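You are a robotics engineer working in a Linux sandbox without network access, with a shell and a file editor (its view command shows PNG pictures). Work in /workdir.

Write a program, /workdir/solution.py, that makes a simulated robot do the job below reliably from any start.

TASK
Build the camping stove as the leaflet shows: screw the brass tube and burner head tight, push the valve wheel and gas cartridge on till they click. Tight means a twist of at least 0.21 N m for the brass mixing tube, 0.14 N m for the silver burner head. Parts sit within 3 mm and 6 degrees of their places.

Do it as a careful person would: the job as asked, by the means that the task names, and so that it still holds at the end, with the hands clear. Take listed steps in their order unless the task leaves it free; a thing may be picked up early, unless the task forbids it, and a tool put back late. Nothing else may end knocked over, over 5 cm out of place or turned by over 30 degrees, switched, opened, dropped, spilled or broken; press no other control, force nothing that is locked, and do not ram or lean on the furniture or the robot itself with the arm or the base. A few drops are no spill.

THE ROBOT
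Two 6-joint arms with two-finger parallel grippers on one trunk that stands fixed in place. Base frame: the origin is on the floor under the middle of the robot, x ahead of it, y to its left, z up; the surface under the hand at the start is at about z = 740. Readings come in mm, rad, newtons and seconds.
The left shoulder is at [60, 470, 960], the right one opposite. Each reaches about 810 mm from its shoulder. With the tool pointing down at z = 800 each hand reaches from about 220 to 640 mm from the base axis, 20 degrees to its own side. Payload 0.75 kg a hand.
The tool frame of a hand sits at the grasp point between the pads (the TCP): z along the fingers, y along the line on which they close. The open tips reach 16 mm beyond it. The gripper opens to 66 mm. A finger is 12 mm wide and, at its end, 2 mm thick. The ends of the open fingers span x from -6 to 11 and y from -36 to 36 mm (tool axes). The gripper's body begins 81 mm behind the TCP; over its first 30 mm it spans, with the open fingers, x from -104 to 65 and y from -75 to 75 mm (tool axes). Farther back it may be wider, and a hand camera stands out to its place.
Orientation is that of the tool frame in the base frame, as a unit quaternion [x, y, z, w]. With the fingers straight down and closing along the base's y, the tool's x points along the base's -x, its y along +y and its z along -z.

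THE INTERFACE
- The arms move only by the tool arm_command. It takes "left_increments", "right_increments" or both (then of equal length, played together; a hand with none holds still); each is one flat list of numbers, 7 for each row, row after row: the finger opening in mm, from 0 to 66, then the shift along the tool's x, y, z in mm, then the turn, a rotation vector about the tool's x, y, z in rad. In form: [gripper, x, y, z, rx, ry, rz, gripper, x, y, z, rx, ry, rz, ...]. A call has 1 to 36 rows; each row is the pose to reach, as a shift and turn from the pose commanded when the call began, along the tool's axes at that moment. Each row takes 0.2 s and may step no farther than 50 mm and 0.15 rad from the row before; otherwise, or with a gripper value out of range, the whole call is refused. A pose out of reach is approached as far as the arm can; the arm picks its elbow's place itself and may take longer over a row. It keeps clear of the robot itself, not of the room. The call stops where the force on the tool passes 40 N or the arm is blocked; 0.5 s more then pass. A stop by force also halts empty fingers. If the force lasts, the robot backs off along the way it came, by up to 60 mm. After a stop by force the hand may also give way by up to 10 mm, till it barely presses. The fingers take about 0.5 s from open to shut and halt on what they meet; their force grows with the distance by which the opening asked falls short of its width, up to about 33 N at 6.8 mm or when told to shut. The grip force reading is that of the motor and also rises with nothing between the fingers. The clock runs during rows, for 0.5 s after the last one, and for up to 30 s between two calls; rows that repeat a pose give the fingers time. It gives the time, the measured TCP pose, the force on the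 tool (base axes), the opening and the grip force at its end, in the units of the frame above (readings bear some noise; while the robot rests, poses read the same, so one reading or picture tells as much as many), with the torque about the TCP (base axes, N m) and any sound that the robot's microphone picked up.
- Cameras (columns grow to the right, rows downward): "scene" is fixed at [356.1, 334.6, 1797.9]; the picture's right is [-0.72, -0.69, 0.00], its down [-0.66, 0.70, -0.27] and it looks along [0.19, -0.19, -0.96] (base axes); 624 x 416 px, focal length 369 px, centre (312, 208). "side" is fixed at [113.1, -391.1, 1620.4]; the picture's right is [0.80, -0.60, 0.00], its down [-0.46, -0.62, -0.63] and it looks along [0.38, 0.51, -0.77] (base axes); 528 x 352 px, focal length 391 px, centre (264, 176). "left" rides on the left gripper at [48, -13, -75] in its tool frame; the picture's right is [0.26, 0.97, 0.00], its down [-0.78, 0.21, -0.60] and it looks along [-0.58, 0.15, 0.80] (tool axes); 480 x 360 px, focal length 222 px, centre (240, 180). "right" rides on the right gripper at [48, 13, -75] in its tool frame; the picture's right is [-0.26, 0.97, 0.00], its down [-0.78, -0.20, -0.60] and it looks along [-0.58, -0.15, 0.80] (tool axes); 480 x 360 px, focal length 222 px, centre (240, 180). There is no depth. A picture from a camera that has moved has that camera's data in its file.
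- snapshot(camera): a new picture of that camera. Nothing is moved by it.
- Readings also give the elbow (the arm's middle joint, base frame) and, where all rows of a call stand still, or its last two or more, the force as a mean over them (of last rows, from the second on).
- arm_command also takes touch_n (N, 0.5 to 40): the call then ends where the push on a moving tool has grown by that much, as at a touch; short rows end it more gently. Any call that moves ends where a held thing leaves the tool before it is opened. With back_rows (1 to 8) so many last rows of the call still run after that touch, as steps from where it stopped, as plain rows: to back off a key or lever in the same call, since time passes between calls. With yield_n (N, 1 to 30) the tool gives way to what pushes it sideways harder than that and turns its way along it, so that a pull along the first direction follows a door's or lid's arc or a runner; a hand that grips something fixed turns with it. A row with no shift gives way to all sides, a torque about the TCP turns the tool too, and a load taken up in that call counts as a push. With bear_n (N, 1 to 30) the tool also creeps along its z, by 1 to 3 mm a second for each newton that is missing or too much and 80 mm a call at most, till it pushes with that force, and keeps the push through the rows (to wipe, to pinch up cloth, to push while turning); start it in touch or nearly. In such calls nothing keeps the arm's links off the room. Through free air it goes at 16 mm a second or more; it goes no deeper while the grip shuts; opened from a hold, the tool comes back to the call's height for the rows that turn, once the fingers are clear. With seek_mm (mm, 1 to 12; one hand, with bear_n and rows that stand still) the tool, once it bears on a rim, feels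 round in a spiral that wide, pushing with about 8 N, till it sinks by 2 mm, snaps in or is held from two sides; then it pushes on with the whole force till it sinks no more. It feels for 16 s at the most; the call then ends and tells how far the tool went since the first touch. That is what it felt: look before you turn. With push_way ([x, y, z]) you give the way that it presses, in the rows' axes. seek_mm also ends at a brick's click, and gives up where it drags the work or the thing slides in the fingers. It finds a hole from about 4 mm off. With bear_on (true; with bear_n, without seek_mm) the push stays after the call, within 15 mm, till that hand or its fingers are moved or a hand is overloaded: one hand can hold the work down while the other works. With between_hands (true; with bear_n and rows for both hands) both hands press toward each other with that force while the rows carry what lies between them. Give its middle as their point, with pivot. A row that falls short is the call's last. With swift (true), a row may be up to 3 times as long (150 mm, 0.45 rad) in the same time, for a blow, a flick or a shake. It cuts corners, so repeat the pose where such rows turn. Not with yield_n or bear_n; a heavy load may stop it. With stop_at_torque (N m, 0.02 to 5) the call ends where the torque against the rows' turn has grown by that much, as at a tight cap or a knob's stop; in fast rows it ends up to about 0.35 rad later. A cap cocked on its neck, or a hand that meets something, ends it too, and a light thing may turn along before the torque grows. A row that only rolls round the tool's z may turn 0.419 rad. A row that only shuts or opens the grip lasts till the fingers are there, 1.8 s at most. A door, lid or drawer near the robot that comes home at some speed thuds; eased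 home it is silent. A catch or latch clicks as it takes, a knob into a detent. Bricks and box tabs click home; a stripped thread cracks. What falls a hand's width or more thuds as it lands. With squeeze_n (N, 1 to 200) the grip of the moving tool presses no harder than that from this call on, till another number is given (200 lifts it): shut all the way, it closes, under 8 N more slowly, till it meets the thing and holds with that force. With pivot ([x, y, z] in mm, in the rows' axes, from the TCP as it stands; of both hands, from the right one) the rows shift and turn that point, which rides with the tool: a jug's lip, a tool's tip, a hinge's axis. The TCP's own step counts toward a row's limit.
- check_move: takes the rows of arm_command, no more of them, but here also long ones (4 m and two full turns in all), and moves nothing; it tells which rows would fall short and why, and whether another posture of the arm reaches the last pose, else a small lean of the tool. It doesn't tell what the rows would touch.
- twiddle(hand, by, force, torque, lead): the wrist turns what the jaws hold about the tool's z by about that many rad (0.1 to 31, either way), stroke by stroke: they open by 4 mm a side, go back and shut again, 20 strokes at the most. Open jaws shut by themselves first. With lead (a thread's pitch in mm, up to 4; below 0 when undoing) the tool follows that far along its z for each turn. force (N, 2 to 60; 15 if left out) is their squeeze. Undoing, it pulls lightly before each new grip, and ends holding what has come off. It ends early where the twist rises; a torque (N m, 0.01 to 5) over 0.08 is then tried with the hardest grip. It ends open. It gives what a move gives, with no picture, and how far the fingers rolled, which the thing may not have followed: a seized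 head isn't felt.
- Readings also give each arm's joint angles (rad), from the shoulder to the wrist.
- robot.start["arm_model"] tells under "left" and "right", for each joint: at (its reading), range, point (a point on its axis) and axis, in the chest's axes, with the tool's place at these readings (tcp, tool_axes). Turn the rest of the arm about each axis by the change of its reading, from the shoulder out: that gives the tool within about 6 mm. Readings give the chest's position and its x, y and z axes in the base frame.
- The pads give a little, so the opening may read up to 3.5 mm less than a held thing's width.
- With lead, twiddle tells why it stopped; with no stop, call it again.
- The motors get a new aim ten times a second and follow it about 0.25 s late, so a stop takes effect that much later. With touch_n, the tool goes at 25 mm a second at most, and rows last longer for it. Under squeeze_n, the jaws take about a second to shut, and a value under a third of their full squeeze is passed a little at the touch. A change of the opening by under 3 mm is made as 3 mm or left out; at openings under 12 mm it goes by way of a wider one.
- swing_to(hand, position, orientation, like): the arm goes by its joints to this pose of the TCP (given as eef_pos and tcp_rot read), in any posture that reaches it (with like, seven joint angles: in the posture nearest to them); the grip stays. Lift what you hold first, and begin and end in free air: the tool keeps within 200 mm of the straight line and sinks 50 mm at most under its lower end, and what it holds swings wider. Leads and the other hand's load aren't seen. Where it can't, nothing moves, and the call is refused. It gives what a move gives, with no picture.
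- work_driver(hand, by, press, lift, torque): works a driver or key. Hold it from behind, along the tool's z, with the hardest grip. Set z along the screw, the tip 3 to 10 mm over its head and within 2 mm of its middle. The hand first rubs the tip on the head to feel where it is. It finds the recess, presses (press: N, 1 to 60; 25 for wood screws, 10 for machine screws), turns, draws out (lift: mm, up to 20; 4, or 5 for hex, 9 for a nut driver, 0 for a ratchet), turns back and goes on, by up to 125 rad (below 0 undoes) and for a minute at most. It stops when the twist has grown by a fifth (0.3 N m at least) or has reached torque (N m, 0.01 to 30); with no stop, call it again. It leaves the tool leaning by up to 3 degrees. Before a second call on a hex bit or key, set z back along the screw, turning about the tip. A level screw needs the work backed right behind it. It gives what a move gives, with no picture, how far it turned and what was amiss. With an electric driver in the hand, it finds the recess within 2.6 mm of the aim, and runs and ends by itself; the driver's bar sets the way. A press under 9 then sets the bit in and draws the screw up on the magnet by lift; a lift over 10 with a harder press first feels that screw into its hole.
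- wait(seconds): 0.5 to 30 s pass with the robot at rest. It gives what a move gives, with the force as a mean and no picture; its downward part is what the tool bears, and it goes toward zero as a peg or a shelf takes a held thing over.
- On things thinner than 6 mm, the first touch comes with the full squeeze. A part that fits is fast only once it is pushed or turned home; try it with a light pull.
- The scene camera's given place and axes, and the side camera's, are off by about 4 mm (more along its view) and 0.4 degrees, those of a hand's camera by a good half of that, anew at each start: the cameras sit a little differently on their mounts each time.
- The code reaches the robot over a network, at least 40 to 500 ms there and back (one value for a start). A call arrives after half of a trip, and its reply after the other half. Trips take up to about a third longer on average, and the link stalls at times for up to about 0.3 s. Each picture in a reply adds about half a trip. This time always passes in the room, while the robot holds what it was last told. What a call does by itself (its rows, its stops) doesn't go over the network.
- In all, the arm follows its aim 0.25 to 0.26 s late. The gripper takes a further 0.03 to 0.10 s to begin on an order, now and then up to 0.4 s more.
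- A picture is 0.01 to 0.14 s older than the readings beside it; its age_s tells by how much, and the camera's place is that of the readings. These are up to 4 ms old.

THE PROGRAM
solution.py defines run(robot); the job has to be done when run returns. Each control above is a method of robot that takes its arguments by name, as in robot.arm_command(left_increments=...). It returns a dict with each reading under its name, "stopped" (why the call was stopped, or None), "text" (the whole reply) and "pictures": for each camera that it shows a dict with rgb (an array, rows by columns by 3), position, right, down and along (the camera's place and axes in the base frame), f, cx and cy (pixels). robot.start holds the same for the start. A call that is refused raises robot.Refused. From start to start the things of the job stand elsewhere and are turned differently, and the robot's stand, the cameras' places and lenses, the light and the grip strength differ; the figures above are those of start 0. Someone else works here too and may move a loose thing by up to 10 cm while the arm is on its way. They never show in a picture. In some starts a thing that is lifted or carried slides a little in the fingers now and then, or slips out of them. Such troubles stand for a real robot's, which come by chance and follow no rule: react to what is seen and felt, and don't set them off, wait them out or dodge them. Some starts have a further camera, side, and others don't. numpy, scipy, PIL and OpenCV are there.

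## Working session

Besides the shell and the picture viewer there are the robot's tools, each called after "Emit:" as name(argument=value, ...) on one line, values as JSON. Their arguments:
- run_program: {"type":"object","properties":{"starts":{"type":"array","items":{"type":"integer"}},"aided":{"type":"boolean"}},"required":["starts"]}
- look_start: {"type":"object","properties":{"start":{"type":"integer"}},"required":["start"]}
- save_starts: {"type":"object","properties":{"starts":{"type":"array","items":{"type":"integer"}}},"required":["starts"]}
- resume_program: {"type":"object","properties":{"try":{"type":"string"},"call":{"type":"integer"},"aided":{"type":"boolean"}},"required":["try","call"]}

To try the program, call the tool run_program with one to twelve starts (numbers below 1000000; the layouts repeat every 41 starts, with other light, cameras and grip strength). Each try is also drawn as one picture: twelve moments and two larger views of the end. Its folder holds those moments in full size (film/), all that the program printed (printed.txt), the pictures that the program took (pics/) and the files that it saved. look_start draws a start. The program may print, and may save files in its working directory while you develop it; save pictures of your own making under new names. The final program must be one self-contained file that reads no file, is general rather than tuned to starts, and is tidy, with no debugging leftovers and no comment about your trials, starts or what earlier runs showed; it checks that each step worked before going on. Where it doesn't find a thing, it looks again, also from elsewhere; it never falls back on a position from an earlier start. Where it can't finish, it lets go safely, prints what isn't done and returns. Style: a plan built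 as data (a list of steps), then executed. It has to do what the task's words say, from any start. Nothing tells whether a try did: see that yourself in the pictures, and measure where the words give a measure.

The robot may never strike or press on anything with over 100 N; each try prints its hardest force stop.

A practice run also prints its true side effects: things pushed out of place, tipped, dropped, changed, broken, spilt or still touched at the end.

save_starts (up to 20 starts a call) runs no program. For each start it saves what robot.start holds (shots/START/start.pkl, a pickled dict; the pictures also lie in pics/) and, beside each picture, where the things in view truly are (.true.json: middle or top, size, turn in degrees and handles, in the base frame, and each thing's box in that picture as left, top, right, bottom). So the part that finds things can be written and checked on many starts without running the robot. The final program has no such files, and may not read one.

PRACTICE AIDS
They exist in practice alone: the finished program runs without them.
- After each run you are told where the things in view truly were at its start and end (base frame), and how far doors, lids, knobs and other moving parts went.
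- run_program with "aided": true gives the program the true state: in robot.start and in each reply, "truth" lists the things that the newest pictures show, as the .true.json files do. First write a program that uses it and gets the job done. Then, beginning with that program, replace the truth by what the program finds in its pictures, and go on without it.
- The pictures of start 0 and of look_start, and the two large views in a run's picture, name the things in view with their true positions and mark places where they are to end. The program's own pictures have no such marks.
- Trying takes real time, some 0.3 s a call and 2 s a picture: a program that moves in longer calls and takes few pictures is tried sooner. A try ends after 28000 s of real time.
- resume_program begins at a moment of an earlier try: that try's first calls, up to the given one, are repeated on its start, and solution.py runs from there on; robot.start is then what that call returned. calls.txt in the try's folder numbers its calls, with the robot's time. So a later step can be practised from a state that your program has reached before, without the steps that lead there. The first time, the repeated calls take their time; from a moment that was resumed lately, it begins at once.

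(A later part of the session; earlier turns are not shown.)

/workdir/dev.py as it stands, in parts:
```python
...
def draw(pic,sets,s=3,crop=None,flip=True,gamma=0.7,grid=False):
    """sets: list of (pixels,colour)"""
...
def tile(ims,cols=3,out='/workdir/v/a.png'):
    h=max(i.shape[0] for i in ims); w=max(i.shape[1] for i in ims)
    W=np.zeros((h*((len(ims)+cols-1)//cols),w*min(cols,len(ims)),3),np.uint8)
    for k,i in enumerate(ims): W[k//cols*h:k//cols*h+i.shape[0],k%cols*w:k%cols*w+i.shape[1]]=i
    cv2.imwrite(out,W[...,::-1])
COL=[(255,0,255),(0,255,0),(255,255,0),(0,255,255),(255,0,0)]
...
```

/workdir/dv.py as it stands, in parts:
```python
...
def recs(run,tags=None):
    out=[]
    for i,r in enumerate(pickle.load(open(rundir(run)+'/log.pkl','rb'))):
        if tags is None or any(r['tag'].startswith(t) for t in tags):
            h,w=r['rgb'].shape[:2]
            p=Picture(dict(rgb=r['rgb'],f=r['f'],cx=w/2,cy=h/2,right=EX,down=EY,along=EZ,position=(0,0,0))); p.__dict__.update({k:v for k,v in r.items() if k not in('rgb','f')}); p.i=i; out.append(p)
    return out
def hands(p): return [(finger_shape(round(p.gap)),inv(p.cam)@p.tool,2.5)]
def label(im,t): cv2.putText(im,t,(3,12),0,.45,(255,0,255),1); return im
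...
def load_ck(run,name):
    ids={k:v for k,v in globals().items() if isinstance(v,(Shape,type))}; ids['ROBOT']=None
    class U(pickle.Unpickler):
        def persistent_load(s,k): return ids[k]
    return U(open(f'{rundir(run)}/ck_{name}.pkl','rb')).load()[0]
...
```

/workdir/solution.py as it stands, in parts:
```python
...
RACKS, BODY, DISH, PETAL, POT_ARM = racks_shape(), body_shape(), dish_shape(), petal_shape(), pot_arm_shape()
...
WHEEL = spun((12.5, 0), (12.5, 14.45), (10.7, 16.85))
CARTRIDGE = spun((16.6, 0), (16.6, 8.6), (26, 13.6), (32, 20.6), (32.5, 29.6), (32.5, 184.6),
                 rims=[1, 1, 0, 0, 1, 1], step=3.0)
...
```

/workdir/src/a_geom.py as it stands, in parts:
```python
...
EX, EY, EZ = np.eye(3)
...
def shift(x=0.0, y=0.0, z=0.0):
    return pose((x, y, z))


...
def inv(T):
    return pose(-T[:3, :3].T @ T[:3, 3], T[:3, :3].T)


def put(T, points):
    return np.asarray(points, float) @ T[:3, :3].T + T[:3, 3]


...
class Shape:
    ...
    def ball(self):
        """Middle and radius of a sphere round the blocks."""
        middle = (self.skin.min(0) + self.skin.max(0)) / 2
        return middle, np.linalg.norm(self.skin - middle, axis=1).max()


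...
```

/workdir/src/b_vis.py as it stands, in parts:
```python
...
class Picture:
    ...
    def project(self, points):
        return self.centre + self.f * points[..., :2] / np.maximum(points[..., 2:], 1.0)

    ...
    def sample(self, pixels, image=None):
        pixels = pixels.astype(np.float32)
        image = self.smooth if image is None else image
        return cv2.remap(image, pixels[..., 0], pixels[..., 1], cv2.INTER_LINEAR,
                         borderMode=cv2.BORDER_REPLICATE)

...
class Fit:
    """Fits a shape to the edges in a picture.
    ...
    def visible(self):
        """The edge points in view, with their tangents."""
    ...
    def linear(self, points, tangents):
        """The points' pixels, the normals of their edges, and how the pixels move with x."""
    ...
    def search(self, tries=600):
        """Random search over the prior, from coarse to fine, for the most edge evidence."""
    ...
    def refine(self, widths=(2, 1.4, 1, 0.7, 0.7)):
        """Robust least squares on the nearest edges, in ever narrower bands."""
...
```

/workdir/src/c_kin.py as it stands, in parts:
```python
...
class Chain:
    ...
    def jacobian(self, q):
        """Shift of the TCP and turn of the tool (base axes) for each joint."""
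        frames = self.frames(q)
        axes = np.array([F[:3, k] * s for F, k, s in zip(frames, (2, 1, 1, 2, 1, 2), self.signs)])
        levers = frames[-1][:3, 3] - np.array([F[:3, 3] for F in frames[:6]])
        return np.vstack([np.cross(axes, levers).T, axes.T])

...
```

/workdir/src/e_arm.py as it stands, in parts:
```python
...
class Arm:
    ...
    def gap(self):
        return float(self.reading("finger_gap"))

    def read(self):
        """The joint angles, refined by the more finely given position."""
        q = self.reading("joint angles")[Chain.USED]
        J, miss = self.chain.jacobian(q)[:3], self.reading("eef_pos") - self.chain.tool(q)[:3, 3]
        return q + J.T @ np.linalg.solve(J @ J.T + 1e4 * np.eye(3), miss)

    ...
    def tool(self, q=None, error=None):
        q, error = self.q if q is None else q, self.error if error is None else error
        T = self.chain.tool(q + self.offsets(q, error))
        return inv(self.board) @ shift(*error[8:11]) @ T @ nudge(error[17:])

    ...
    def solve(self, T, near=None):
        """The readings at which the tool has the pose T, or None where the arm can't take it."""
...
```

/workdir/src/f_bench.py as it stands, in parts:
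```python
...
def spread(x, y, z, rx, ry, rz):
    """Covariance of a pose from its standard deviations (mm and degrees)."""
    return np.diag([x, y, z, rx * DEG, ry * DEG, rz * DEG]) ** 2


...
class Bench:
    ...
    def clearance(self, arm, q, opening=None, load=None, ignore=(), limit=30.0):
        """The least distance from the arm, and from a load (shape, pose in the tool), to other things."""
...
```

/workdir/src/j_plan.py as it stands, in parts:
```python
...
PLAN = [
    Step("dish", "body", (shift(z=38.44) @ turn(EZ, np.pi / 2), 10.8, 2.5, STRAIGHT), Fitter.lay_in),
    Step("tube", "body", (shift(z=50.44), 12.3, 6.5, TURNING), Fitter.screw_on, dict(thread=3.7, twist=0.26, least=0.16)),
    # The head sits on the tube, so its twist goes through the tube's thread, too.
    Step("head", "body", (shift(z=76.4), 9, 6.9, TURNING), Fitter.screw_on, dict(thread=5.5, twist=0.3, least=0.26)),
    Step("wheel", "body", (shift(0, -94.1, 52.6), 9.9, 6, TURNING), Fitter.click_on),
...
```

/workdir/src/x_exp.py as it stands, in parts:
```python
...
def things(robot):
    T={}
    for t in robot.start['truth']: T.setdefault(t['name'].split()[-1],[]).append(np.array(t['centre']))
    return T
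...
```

```bash
cd /workdir; for s in 43 42; do f=runs/032_start$s; echo "== $f"; sed -n '/STEP cartridge/,/STEP review/p' $f/notes.txt | grep -v "look n\|body n\|board n\|far n" | cut -c1-210 | head -64; done; ls runs/032_start66 runs/032_start66/film; cat runs/032_start66/printed.txt | tail -30 | cut -c1-250
```

```text
== runs/032_start43
[1783] STEP cartridge
[1794] spots cartridge [ 100.   -290.      1.34] [  98.   -292.      1.34] [  94.   -236.      0.65] [ 136.  -202.     0.6]
  r cartridge n153 sup0.82 z1.8 [ 0.57  0.35  1.04 -0.23 -0.65 -0.  ] #142
  r cartridge n170 sup0.67 z2.7 [ 1.14  0.29 -3.06 -0.24 -0.28 -0.  ] #142
  r cartridge n145 sup0.47 z1.8 [-2.37 -0.1   0.46 -0.04  2.11  0.  ] #142
  r cartridge n176 sup0.65 z4.2 [-5.45  0.37  0.91 -0.18  4.05  0.01] #142
[1806] direct 3.24 stretch 480.55 tilt 60.0
  r cartridge n122 sup0.80 z1.6 [ 1.33  0.68 -0.11  0.4   0.25  0.  ] #143
  r cartridge n125 sup0.80 z0.9 [ 0.24  0.28 -0.05  0.18 -0.41  0.  ] #144
  r cartridge n118 sup0.81 z0.6 [ 0.27 -0.08 -0.87  0.04 -0.16  0.  ] #145
[1830] pick right cartridge gap 64.4 off [-0.93  0.02  0.64 -0.15  0.03  0.51]
  r near n107 sup0.87 z2.8 [-2.07  0.9   0.01  0.19  0.68  0.13] #146
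[1850]   toward [0. 0.] 18.4 -> [-2.34  0.21 19.11 -0.    0.34 -0.02] [-7.9 -6.7  3.2]
[1852]   toward [0. 0.] 13.4 -> [ 1.1   0.27 14.76  0.07 -0.07  0.03] [-8.3 -8.4  2.3]
  r near n108 sup0.85 z0.5 [-0.1  -0.05 -0.34 -0.01  0.02  0.02] #147
[1857]   try 0 [0. 0.] [0. 0.] [ 0.38  0.37 11.49]
[1859]   toward [0. 0.] 5.4 -> [ 1.22  0.4   8.36  0.04 -0.22 -0.21] [-12.6 -10.8   4.1]
[1861]   push 3 -> [1.87 2.13 7.47 0.58 0.02 0.  ] [-1.7 -6.4  0. ]
[1863]   push 6 -> [ 2.02  2.34  7.47  0.72 -0.03  0.03] [ -7.8 -13.9   2.4]
[1865]   push 9 -> [ 3.25  3.47  7.26  1.22 -0.56 -0.29] [ -4.9 -16.7   0.5]
[1868]   toward [1.22 0.4 ] 16.4 -> [ 0.24  0.83  8.83  0.4  -0.22 -0.08] [11.5  9.5 -7.3]
[1870]   toward [-0.74 -0.16] 13.4 -> [ 0.36  0.6   9.6   0.25 -0.32 -0.1 ] [ 3.8  3.2 -5.7]
  r near n108 sup0.85 z1.7 [-0.79 -0.43 -0.28 -0.29  0.44  0.01] #148
[1874]   try 1 [-0.25  0.  ] [0.49 0.16] [-0.89  0.36 12.05]
[1876]   toward [-0.74 -0.16] 5.4 -> [ 1.28  0.81  8.44 -0.11 -0.36 -0.16] [-11.2  -9.8   4.9]
[1878]   push 3 -> [ 0.84  1.82  8.01  0.29 -0.09 -0.11] [-6.9 -9.  -0.7]
[1880]   push 6 -> [ 0.92  2.63  7.96  0.64  0.08 -0.03] [ -8.3 -15.8   2.6]
[1882]   push 9 -> [ 1.48  3.95  7.39  1.2  -0.2  -0.22] [ -5.8 -18.7   0.6]
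[1886]   toward [1.28 0.81] 16.4 -> [-1.78  1.12 10.59  0.3   0.23 -0.15] [11.5 10.3 -7.1]
[1887]   toward [-1.35 -0.73] 13.4 -> [-1.7   0.72 10.91  0.1   0.07  0.3 ] [10.   8.1 -3.5]
  r near n108 sup0.85 z1.3 [-0.6  -0.35 -0.06 -0.27  0.32  0.  ] #149
[1894]   try 2 [-0.25 -0.25] [1.1  0.48] [-2.19  0.08 11.2 ]
[1896]   toward [-1.35 -0.73] 5.4 -> [ 0.58  1.08  7.93  0.04 -0.62 -0.14] [-10.5 -10.8   4. ]
[1898]   push 3 -> [ 0.34  1.48  7.97  0.38 -0.23 -0.15] [ -8.4 -10.5   2. ]
[1900]   push 6 -> [ 0.43  1.86  8.13  0.63 -0.18 -0.13] [ -7.1 -13.1   2.9]
[1902]   push 9 -> [ 0.57  3.65  8.04  1.39 -0.32 -0.59] [ -7.5 -18.9   2.6]
[1906]   toward [0.58 1.08] 16.4 -> [-0.47  1.44 12.    0.21 -0.39 -0.13] [ 9.7  8.2 -7.5]
[1907]   toward [-1.68 -1.51] 13.4 -> [-0.61  1.63 12.5   0.21 -0.33  0.05] [-0.8 -0.1  5.3]
  r near n109 sup0.86 z0.3 [ 0.37 -0.67  0.   -0.41 -0.23 -0.01] #150
[1914]   try 3 [-0.25 -0.5 ] [1.43 1.01] [-0.53 -0.79 12.85]
[1916]   toward [-1.68 -1.51] 5.4 -> [ 0.49  0.74  8.44 -0.06 -0.06  0.25] [-13.4 -11.1   8.5]
[1918]   push 3 -> [0.47 0.75 8.54 0.1  0.05 0.09] [-5.3 -8.6  1.3]
[1920]   push 6 -> [ 0.45  1.54  8.46  0.55 -0.07 -0.25] [-12.6 -17.2   2.6]
[1922]   push 9 -> [ 0.59  2.47  8.38  1.09 -0.16 -0.36] [ -5.2 -18.2   1.9]
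[1925]   toward [0.49 0.74] 16.4 -> [-2.88  1.2  10.73  0.4   0.26 -0.14] [ 9.8  8.1 -6.1]
[1927]   toward [-2.23 -2.01] 13.4 -> [-2.45  1.12 11.36  0.14  0.16  0.07] [3.8 1.4 7.8]
  r near n109 sup0.83 z0.2 [ 0.13 -0.6   0.02 -0.38 -0.09 -0.01] #151
[1934]   try 4 [-0.5 -0.5] [1.73 1.51] [-1.38 -1.18 11.18]
[1936]   toward [-2.23 -2.01] 5.4 -> [-2.19  0.39  7.74 -0.26  0.67  0.44] [-3.6 -5.   9. ]
[1938]   push 3 -> [-2.56  0.98  6.55  0.07  0.49  0.21] [-0.9 -4.6  1.4]
[1940]   push 6 -> [-2.13  2.14  5.51  0.54  0.19  0.1 ] [ -4.9 -13.    1.4]
[1942]   push 9 -> [-1.98  3.57  4.24  1.1  -0.17 -0.27] [ -9.5 -19.5   2.8]
[1944]   push 8 -> [-1.9   2.2   4.03  0.42 -0.32 -0.41] [-12.7 -17.4   6.8]
[1946]   push 10 -> [-1.91  1.91  4.27  0.48 -0.19 -0.34] [-10.2 -19.3   9.5]
[1948]   push 12 -> [-2.07  1.92  4.1   0.77 -0.03 -0.27] [ -6.2 -19.2  10. ]
[1950]   push 14 -> [-1.66  2.43  3.75  1.1  -0.13 -0.33] [ -6.1 -21.5   8.1]
[1952]   push 16 -> [-1.92  2.54  2.76  1.24 -0.05 -0.34] [-16.3 -30.8   7.1]
  !! call 833 arm_command t=1953.3 ['heard: snap']
[1953]   push 18 -> [-0.97  3.67 -0.41  2.03 -0.92 -0.75] [-12.  -26.8   7.2]
CHECKPOINT review call 836
[1960] STEP review
== runs/032_start42
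[1900] STEP cartridge
[1910] spots cartridge [ 260.   -348.      0.99] [ 124.   -190.      0.89] [ 106.   -290.      0.89] [ 132.   -182.      0.77]
  r cartridge n211 sup0.32 z0.8 [-0.98  0.08 -0.21 -0.06  0.25  0.  ] #158
  r cartridge n197 sup0.37 z0.7 [-0.56  0.07 -0.7  -0.03 -0.18 -0.  ] #158
  r cartridge n187 sup0.25 z0.9 [-0.44  0.12 -1.01 -0.04  0.69  0.  ] #158
  r cartridge n157 sup0.32 z0.9 [-1.23  0.07 -0.03  0.01  0.23 -0.  ] #158
  l cartridge n183 sup0.75 z1.3 [-0.83  0.28 -0.45 -0.13 -0.03 -0.  ] #159
  l cartridge n167 sup0.50 z1.4 [ 0.21  0.27  1.19 -0.13  0.4   0.  ] #159
  l cartridge n155 sup0.49 z3.8 [ 5.23 -0.11 -1.36 -0.12 -3.41 -0.  ] #159
  l cartridge n183 sup0.74 z5.3 [ 6.19  0.54  3.34 -0.05 -4.66 -0.  ] #159
[1946] direct 6.45 stretch 522.29 tilt 60.0
  r cartridge n154 sup0.73 z0.8 [ 0.31  0.22  0.96 -0.05  0.26 -0.  ] #160
  r cartridge n155 sup0.73 z0.5 [ 0.3  -0.17 -0.45 -0.03 -0.19 -0.  ] #161
  r cartridge n153 sup0.80 z0.7 [ 0.69 -0.05 -0.34 -0.06 -0.15  0.  ] #162
[1991] pick right cartridge gap 65.0 off [ 1.09 -1.57 -0.55 -0.18 -0.22 -0.12]
  !! call 840 arm_command t=1998.4 ['stopped in row 5 (right hand): the force on the tool passed its limit at 40 N (the readings are from after the stop); the commanded pose is now the measured one']
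[1998] TROUBLE the right hand was stopped: stopped in row 5 (right hand): the force on the tool passed its limit at 40 N (the readings are from after the stop); the commanded pose is now the measured one
CHECKPOINT cartridge+ call 842
[2001] STEP cartridge
[2001] direct 0.3 stretch 521.66 tilt 59.78
  !! call 843 arm_command t=2010.1 ['stopped in row 4 (right hand): the force on the tool passed its limit at 40 N (the readings are from after the stop); the commanded pose is now the measured one']
[2010] TROUBLE the right hand was stopped: stopped in row 4 (right hand): the force on the tool passed its limit at 40 N (the readings are from after the stop); the commanded pose is now the measured one
CHECKPOINT cartridge++ call 845
[2013] STEP cartridge
[2013] direct 0.3 stretch 521.64 tilt 59.78
  !! call 846 arm_command t=2022.3 ['stopped in row 4 (right hand): the force on the tool passed its limit at 40 N (the readings are from after the stop); the commanded pose is now the measured one']
[2022] TROUBLE the right hand was stopped: stopped in row 4 (right hand): the force on the tool passed its limit at 40 N (the readings are from after the stop); the commanded pose is now the measured one
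CHECKPOINT cartridge+++ call 848
[2025] STEP cartridge
[2025] direct 0.3 stretch 521.63 tilt 59.78
  !! call 849 arm_command t=2034.3 ['stopped in row 4 (right hand): the force on the tool passed its limit at 40 N (the readings are from after the stop); the commanded pose is now the measured one']
[2034] TROUBLE the right hand was stopped: stopped in row 4 (right hand): the force on the tool passed its limit at 40 N (the readings are from after the stop); the commanded pose is now the measured one
CHECKPOINT cartridge++++ call 851
[2038] STEP cartridge
[2038] direct 0.3 stretch 521.62 tilt 59.78
  !! call 852 arm_command t=2046.3 ['stopped in row 4 (right hand): the force on the tool passed its limit at 40 N (the readings are from after the stop); the commanded pose is now the measured one']
[2046] TROUBLE the right hand was stopped: stopped in row 4 (right hand): the force on the tool passed its limit at 40 N (the readings are from after the stop); the commanded pose is now the measured one
  r near n151 sup0.82 z6.5 [-5.12 16.52 -2.84  7.53  1.66 -0.48] #163
[2060] set down cartridge [ 1.56  2.39 -0.51  0.   -0.    0.01]
real 2806.3902957050013 cpu 208.647635319 {'calls': 2383.2782592830154, 'pics': 120.32471550398259} calls 863 pics 164
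runs/032_start66:
calls.txt
ck_cartridge.pkl
ck_dish.pkl
ck_head.pkl
ck_petal1.pkl
ck_petal2.pkl
ck_petal3.pkl
ck_petal4.pkl
ck_petal5.pkl
ck_petal6.pkl
ck_potarm1.pkl
ck_potarm2.pkl
ck_potarm3.pkl
ck_review.pkl
ck_tube.pkl
ck_wheel.pkl
film
film.png
log.pkl
notes.txt
pics
printed.txt
solution.py

runs/032_start66/film:
00_0s.png
01_51s.png
02_118s.png
03_183s.png
04_275s.png
05_441s.png
06_716s.png
07_845s.png
08_1044s.png
09_1268s.png
10_1567s.png
11_1848s.png
The stove is built.
```

```bash
cd /workdir; cat > t21.py <<'E'
exec(open('dv.py').read())
ims=[]
for run in ('032_start66','032_start48','032_start43'):
    R=recs(run,['review'])
    for p in R: ims.append(label(cv2.resize(p.rgb,None,fx=1,fy=1),run[-2:]+f' {p.i}'))
tile(ims,3,'/workdir/v/a.png')
E
OMP_NUM_THREADS=1 python t21.py; tail -25 runs/032_start66/calls.txt | cut -c1-200
```

```text
706 1777.7 s snapshot
707 1781.2 s arm_command
708 1783.0 s arm_command
709 1783.4 s snapshot
710 1786.0 s arm_command
711 1787.4 s arm_command
712 1788.7 s arm_command
713 1790.0 s arm_command
714 1792.1 s arm_command
715 1794.0 s arm_command
716 1795.9 s arm_command
717 1797.7 s arm_command
718 1799.0 s arm_command
719 1800.6 s arm_command
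720 1802.8 s arm_command
721 1809.6 s arm_command
722 1816.6 s arm_command
723 1822.0 s arm_command
724 1822.3 s snapshot
725 1828.0 s arm_command
726 1828.3 s snapshot
727 1833.7 s arm_command
728 1834.1 s snapshot
729 1843.2 s arm_command
730 1847.9 s arm_command
```

View /workdir/v/a.png

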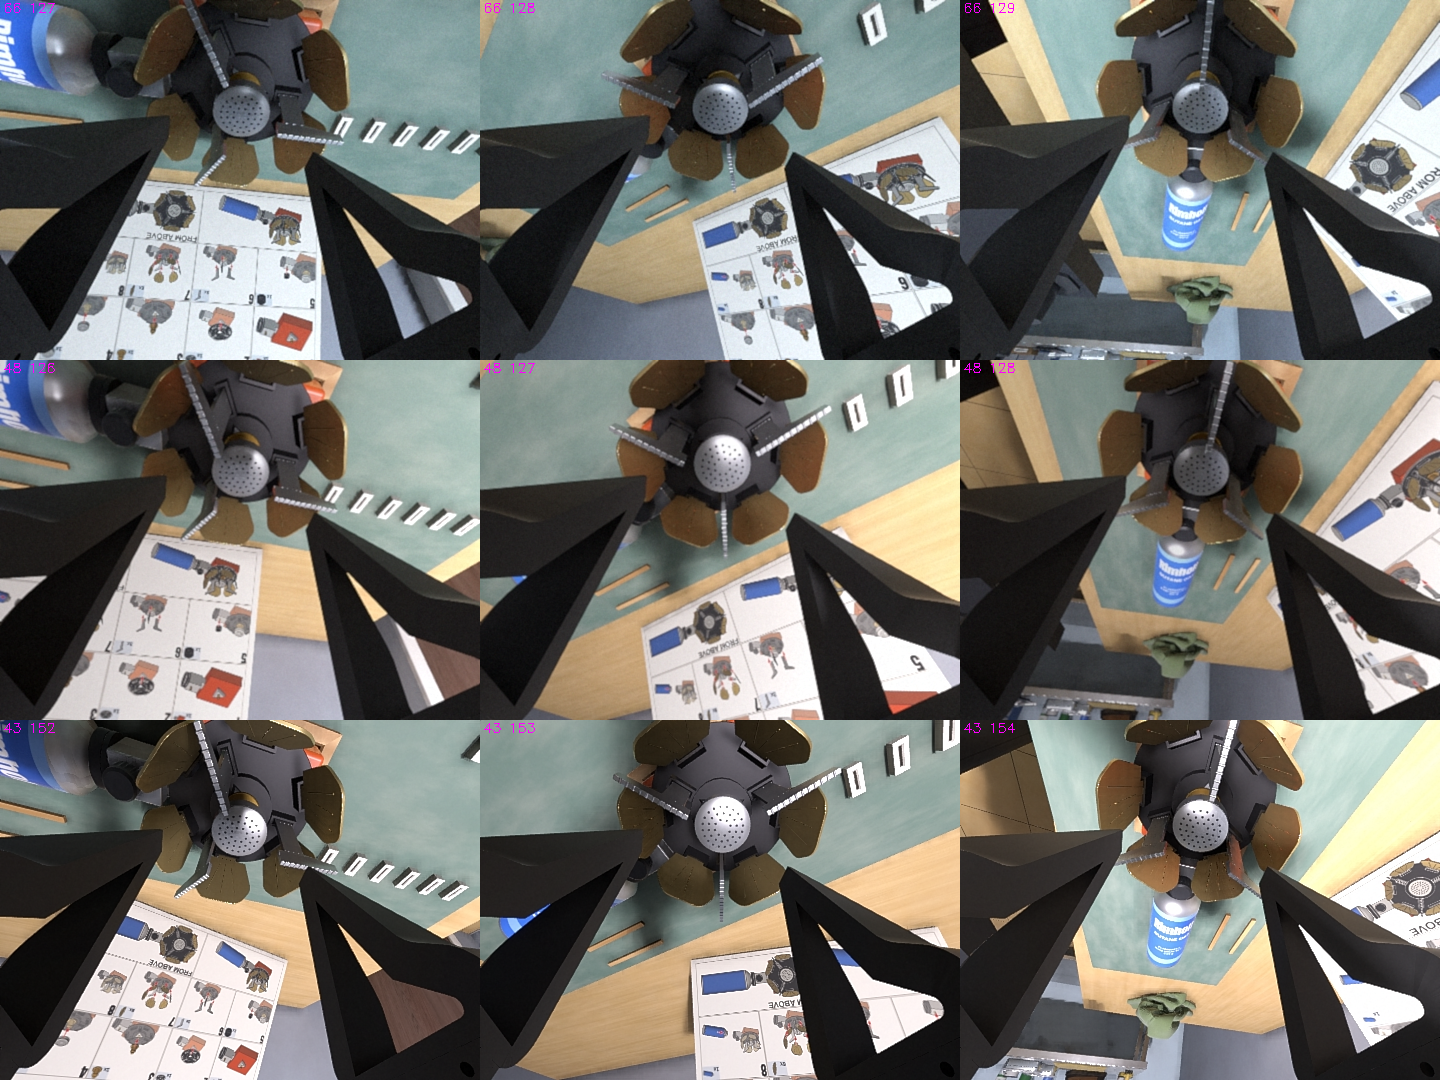

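```bash
cd /workdir; cat > t21.py <<'E'
exec(open('dv.py').read())
ims=[]
for s in (66,48,43,50,53,56):
    run=f'032_start{s}'
    R=recs(run,['review'])
    for p in R[::2]:
        seat=p.things['body']@PLAN[-1].seat[0]
        scr=hands(p)+[(shp,inv(p.cam)@p.things[n],0.5) for n,shp in [('body',BODY),('dish',DISH),('wheel',WHEEL)]+[(f'petal {k+1}',PETAL) for k in range(6)]+[(f'pot arm {k+1}',POT_ARM) for k in range(3)]]
        f=Fit(p,CARTRIDGE,inv(p.cam)@seat,spread(1.5,.5,3,.3,3,.01),scr).search().refine()
        print(s,p.i,f.count,'%.2f'%f.support,f.x*[1,1,1,57,57,57],np.sqrt(np.diag(f.cov))[[0,2,4]]*[1,1,57],'body',gap(np.eye(4),p.things['body'])*[1,1,1,57,57,57])
        if s in(66,48,43): ims.append(label(draw(p,[(f.linear(*f.visible())[0],COL[0])],450,'auto'),f'{s} {p.i}'))
tile(ims,3,'/workdir/v/a.png')
E
OMP_NUM_THREADS=1 python t21.py
```

```text
66 127 92 0.48 [-0.8   0.41 13.99 -0.02 -4.04 -0.  ] [0.37 0.46 0.6 ] body [-0.3   0.17  0.28  0.27  0.1  -0.17]
66 129 158 0.73 [ 0.52  0.33  4.19 -0.15 -4.83 -0.  ] [0.4  0.99 0.23] body [-0.47 -0.29  0.44  0.35 -0.07 -0.15]
48 126 64 0.45 [-0.12  0.33 10.63  0.04  0.13 -0.  ] [0.54 0.46 0.73] body [ 0.38  0.77 -0.47 -0.11 -0.12  0.03]
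48 128 155 0.75 [ 0.78  0.04  0.99  0.16 -0.56  0.  ] [0.41 0.95 0.23] body [-0.15  0.15  0.43  0.15 -0.18 -0.08]
43 152 59 0.56 [ 0.16  0.28 10.75  0.02  0.94 -0.  ] [0.53 0.45 0.7 ] body [ 0.38  0.3  -0.03 -0.01  0.42 -0.36]
43 154 160 0.74 [ 0.2   0.17  0.83  0.08  0.17 -0.  ] [0.38 0.95 0.22] body [ 0.11 -0.25  0.26  0.06  0.14 -0.18]
50 159 69 0.59 [-2.06  0.16 11.67  0.04  0.49 -0.  ] [0.45 0.44 0.58] body [ 0.21  0.98 -0.71  0.21 -0.07  1.67]
50 161 161 0.79 [-1.21  0.08  1.93  0.16  0.12 -0.  ] [0.37 0.91 0.21] body [-0.42 -0.17 -0.08  0.24  0.07  1.4 ]
53 131 28 0.69 [ 0.73  0.07  1.24 -0.01  0.59 -0.  ] [0.79 0.56 1.14] body [ 0.09  0.55 -0.49 -0.24 -0.01 -0.47]
53 133 163 0.74 [ 0.39  0.02  0.58  0.26 -0.26  0.  ] [0.4  0.89 0.21] body [-0.16 -0.24 -0.12 -0.04  0.07 -0.21]
56 127 51 0.43 [ 0.4   0.13  5.77  0.05  0.27 -0.  ] [0.64 0.48 0.82] body [ 0.07  0.63  0.21 -0.01  0.25 -0.05]
56 129 160 0.78 [ 0.48  0.04  0.95  0.19 -0.56  0.  ] [0.37 0.91 0.21] body [-0.27 -0.14 -0.03 -0.06  0.2  -0.06]
```

View /workdir/v/a.png

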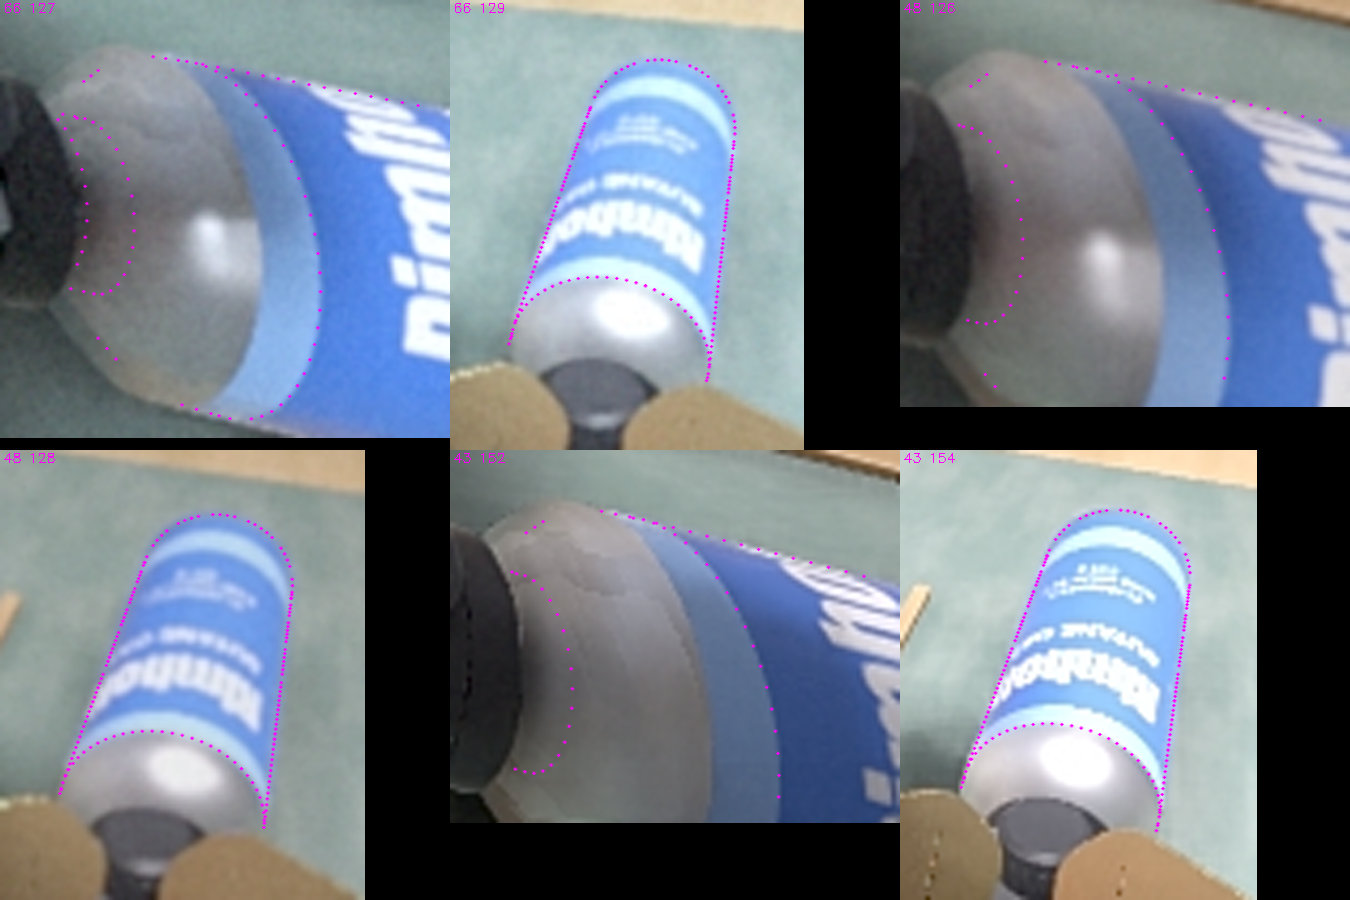

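```bash
cd /workdir; cat > t21.py <<'E'
exec(open('dv.py').read())
ims=[]
for s,ids in ((43,(145,146,151)),(48,(123,124,125)),(66,(124,125,126)),(53,(128,129,130))):
    R=recs(f'032_start{s}')
    for i in ids:
        p=R[i]; sets=[(f[2],COL[k%5]) for k,f in enumerate(p.fits) if f[0] in('near','body','cartridge') and len(f[2])]
        ims.append(label(draw(p,sets,1,None),f'{s} {i}'))
tile(ims,3,'/workdir/v/a.png')
E
OMP_NUM_THREADS=1 python t21.py; sed -n '/^def draw/,/^def tile/p' dev.py
```

```text
def draw(pic,sets,s=3,crop=None,flip=True,gamma=0.7,grid=False):
    """sets: list of (pixels,colour)"""
    if crop=='auto':
        a=np.vstack([p for p,_ in sets]); lo=np.maximum(a.min(0)-15,0).astype(int); hi=np.minimum(a.max(0)+15,pic.size).astype(int); crop=(*lo,*hi)
    x0,y0,x1,y1=crop or (0,0,*pic.size)
    im=(255*(pic.rgb[y0:y1,x0:x1]/255.)**gamma).astype(np.uint8)
    if s>20: s=s/max(x1-x0,y1-y0)
    im=cv2.resize(im,None,fx=s,fy=s,interpolation=cv2.INTER_CUBIC)
    for px,c in sets:
        for u,v in px: cv2.circle(im,(int(((u-x0+.5)*s-.5)*16),int(((v-y0+.5)*s-.5)*16)),16,c,-1,cv2.LINE_AA,4)
    if flip: im=im[::-1,::-1].copy()
    if grid:
        for u in range((x0//20+1)*20,x1,20):
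            X=int((u-x0+.5)*s); X=im.shape[1]-X if flip else X
            cv2.line(im,(X,0),(X,8),(255,0,255),1); cv2.putText(im,str(u),(X-12,20),0,.4,(255,0,255))
        for v in range((y0//20+1)*20,y1,20):
            Y=int((v-y0+.5)*s); Y=im.shape[0]-Y if flip else Y
            cv2.line(im,(0,Y),(8,Y),(255,0,255),1); cv2.putText(im,str(v),(10,Y+4),0,.4,(255,0,255))
    return im
def tile(ims,cols=3,out='/workdir/v/a.png'):
```

View /workdir/v/a.png

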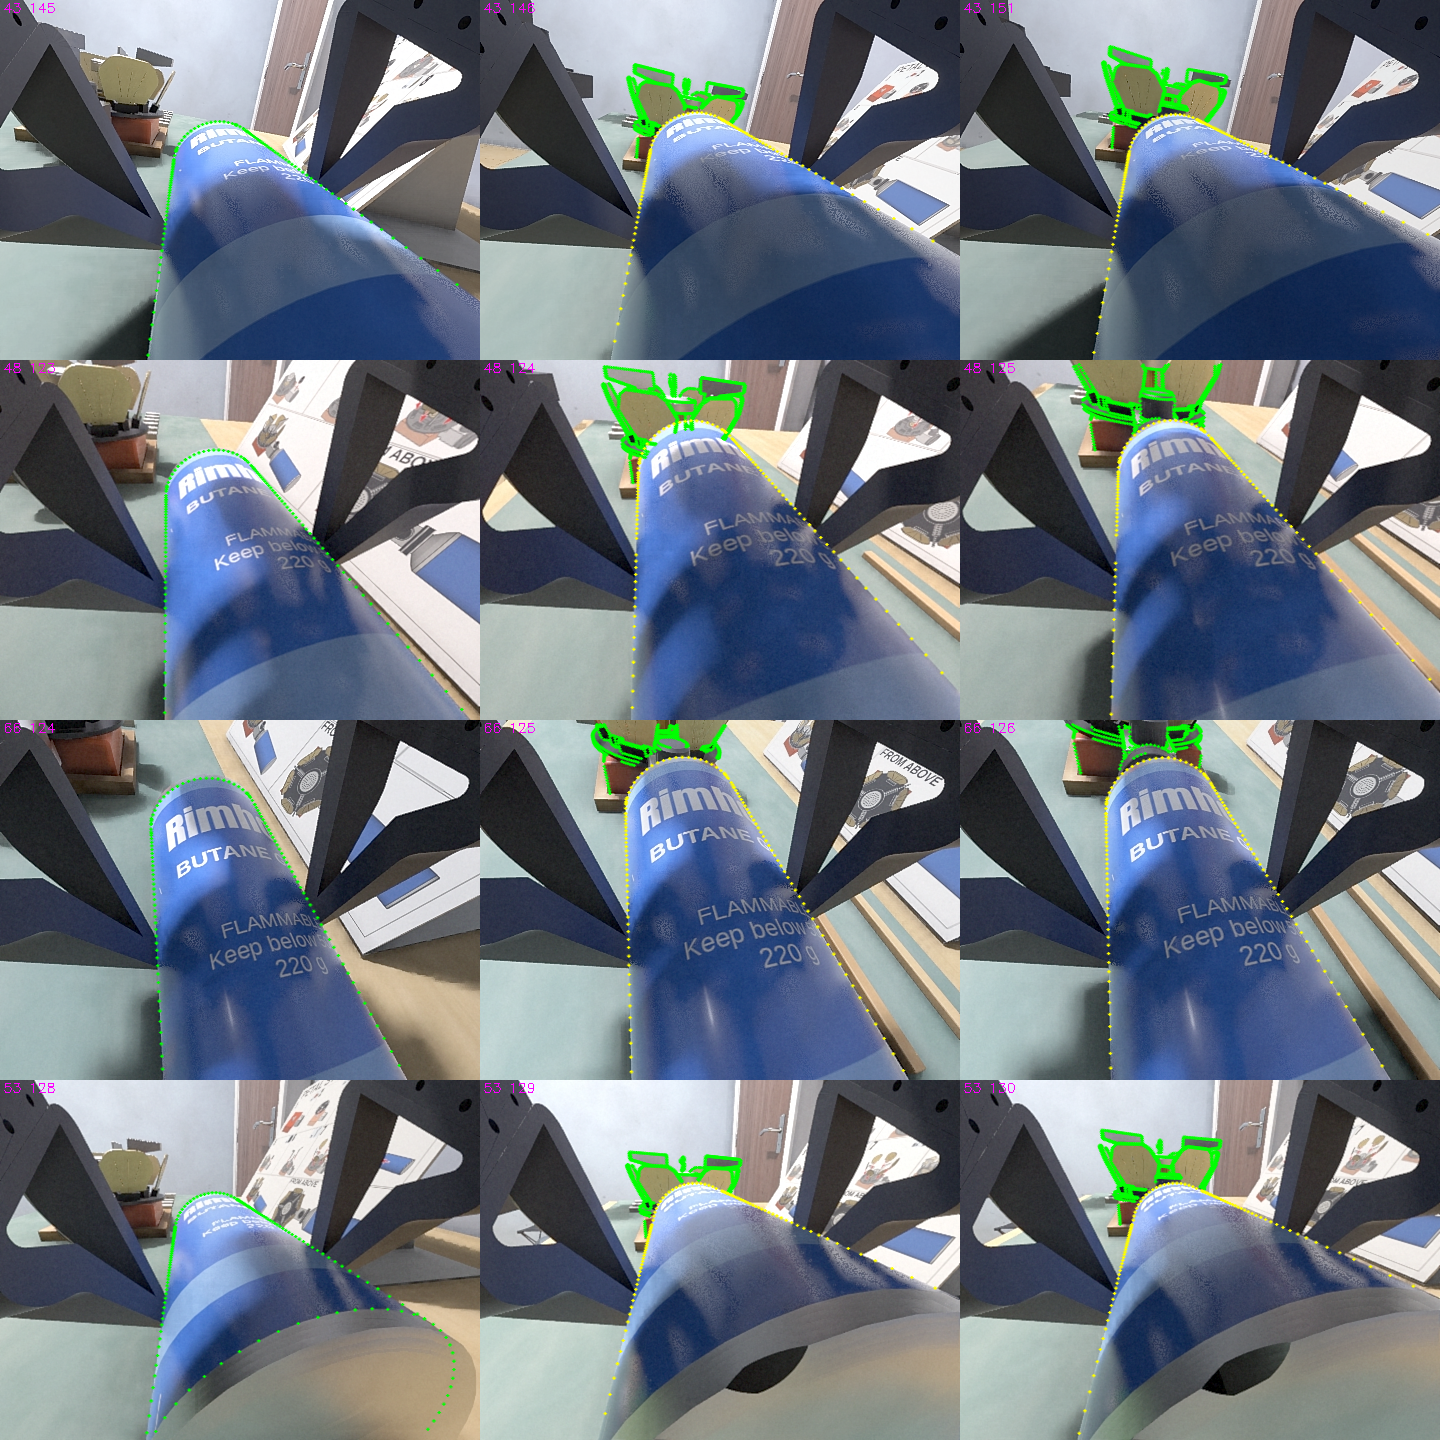

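```bash
cd /workdir; cat > t21.py <<'E'
exec(open('dv.py').read())
for s,i in ((48,120),(66,121),(53,125),(43,142),(48,128),(53,133)):
    p=recs(f'032_start{s}')[i]
    fs=[f for f in p.fits if f[0]=='cartridge']
    T=max(fs,key=lambda f:f[3])[1] if fs else inv(p.cam)@p.things['body']@PLAN[-1].seat[0]
    eye=inv(T)[:3,3]; a0=np.arctan2(eye[1],eye[0]); zs=np.arange(15,195,.25)
    prof=np.mean([p.sample(p.project(put(T,np.c_[np.tile([32.5*np.cos(a),32.5*np.sin(a)],(len(zs),1)),zs]))[None])[0] for a in a0+np.linspace(-.7,.7,25)],0)
    g=np.linalg.norm(np.gradient(prof,axis=0),axis=1); pk=[k for k in range(4,len(g)-4) if g[k]==g[k-4:k+5].max() and g[k]>1.5 and not 50<zs[k]<135]
    print(s,i,[(zs[k],round(float(g[k]),1)) for k in pk])
for a,b,nm in (('cartridge','review','cartridge'),('dish','tube','dish')):
  for s in (66,48,43,50,53,56,44):
    try: A,B=load_ck(f'032_start{s}',a),load_ck(f'032_start{s}',b)
    except Exception as e: continue
    for x,y in zip(A.bench.arms,B.bench.arms):
        if B.bench.clearance(y,y.q,limit=90)>80: continue
        t=B.things[nm]; q=y.solve(y.tool()@shift(z=45),y.q)
        if q is None: continue
        com=put(inv(y.tool(q))@t.T,t.shape.ball[0]); J=y.chain.jacobian(q); lever=y.chain.tool(q)[:3,:3]@com
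        give=(J[:3].T@EZ+J[3:].T@np.cross(lever,EZ))/1000/y.STIFFNESS
        print(nm,s,y.side,'dlag',(y.lag[:,0]-x.lag[:,0])*1e3,'per N',give*1e3,'band',x.lag[1:3,1]*1e3,y.lag[1:3,1]*1e3)
E
OMP_NUM_THREADS=1 python t21.py
```

```text
48 120 [(np.float64(17.0), 4.1), (np.float64(20.0), 3.0), (np.float64(23.75), 2.1), (np.float64(29.25), 11.0), (np.float64(39.0), 11.0), (np.float64(150.25), 12.2), (np.float64(161.75), 3.6), (np.float64(165.75), 9.6), (np.float64(180.25), 6.7), (np.float64(184.75), 9.4)]
66 121 [(np.float64(16.5), 7.6), (np.float64(19.25), 2.0), (np.float64(21.25), 1.7), (np.float64(24.0), 3.0), (np.float64(29.5), 12.0), (np.float64(39.0), 13.4), (np.float64(150.5), 11.2), (np.float64(166.0), 13.2), (np.float64(181.0), 8.9), (np.float64(185.0), 16.4), (np.float64(187.25), 2.2), (np.float64(192.25), 4.1)]
53 125 [(np.float64(20.0), 2.0), (np.float64(26.0), 5.4), (np.float64(31.5), 1.8), (np.float64(33.0), 1.9), (np.float64(36.0), 5.2), (np.float64(39.0), 1.9), (np.float64(43.75), 1.5), (np.float64(49.5), 6.3), (np.float64(149.25), 14.9), (np.float64(165.0), 16.2), (np.float64(179.75), 10.7), (np.float64(184.5), 23.0)]
43 142 [(np.float64(30.0), 1.5), (np.float64(31.25), 1.7), (np.float64(33.75), 2.2), (np.float64(39.0), 2.0), (np.float64(41.0), 2.2), (np.float64(43.0), 2.3), (np.float64(45.0), 3.0), (np.float64(48.5), 3.0), (np.float64(149.75), 18.3), (np.float64(165.25), 18.6), (np.float64(180.0), 11.5), (np.float64(184.25), 18.8)]
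48 128 [(np.float64(23.5), 2.3), (np.float64(31.0), 4.1), (np.float64(40.5), 4.9), (np.float64(150.25), 2.7), (np.float64(151.75), 2.7), (np.float64(169.5), 2.6)]
53 133 [(np.float64(23.75), 2.7), (np.float64(30.5), 5.2), (np.float64(40.0), 7.1), (np.float64(150.5), 4.1), (np.float64(151.75), 4.1), (np.float64(167.5), 3.9), (np.float64(182.25), 1.9), (np.float64(184.0), 1.8)]
cartridge 66 right dlag [ -2.4   -2.22   3.45   8.17  -5.59 -14.81] per N [ 0.   -1.65 -1.05 -0.54 -0.7   0.05] band [9.35 4.46] [8.28 3.3 ]
cartridge 48 right dlag [-4.5  -8.05  2.    4.43 -4.86 -2.99] per N [ 0.   -1.91 -1.26  2.19 -1.33  0.07] band [10.28  2.54] [9.39 2.31]
cartridge 43 right dlag [-15.21  -2.58   1.18   2.67  -4.14  -7.6 ] per N [ 0.   -2.19 -1.45  5.72 -1.04  0.01] band [8.39 2.62] [11.06  4.51]
cartridge 50 right dlag [-11.65  -4.78  -3.06   4.38  -6.54 -10.18] per N [ 0.   -2.24 -1.52  1.57 -2.49  0.02] band [7.97 3.56] [7.46 4.76]
cartridge 53 right dlag [-18.59  -6.35  -2.22   6.78  -4.22  -6.63] per N [ 0.   -2.29 -1.55  5.15 -2.09  0.44] band [9.97 4.08] [10.12  3.71]
cartridge 56 right dlag [-14.87  -6.17  -4.17  12.36   1.61  -9.46] per N [ 0.   -2.05 -1.36  1.12 -1.76  0.16] band [12.55  3.84] [12.18  4.14]
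dish 66 right dlag [-11.59 -10.22  11.62  14.41  -9.78 -14.1 ] per N [ 0.   -2.19 -1.35 -0.45 -0.54  0.01] band [11.3   3.87] [10.42  3.8 ]
dish 48 right dlag [-10.47 -18.83   6.96  13.58  -9.   -13.31] per N [ 0.   -2.45 -1.64 -3.87 -2.15  0.04] band [8.15 2.96] [12.73  1.83]
dish 43 left dlag [ 1.25  1.51 -3.78 10.95 -3.74 -4.11] per N [ 0.   -1.97 -1.38 -2.37 -1.92  0.02] band [12.45  4.25] [9.52 4.01]
dish 50 left dlag [ 0.35 -2.08 -2.46 10.14 -6.52 -0.33] per N [ 0.   -2.25 -1.56 -2.78 -2.37  0.01] band [12.94  2.76] [11.31  3.86]
dish 53 left dlag [ 0.13  0.71 -4.69 -0.06  0.96 -2.94] per N [ 0.   -1.82 -1.1  -1.31  0.27 -0.03] band [11.68  5.8 ] [11.05  6.06]
dish 56 left dlag [ 0.32  3.94 -3.36  4.76 -3.37 -4.62] per N [ 0.   -1.78 -1.16 -0.77 -0.56 -0.01] band [9.92 5.82] [8.08 5.03]
dish 44 right dlag [-15.66 -28.95  27.71  12.46 -20.09 -17.16] per N [ 0.   -2.58 -1.75 -2.67 -2.76  0.03] band [12.39  4.79] [13.73  4.81]
```

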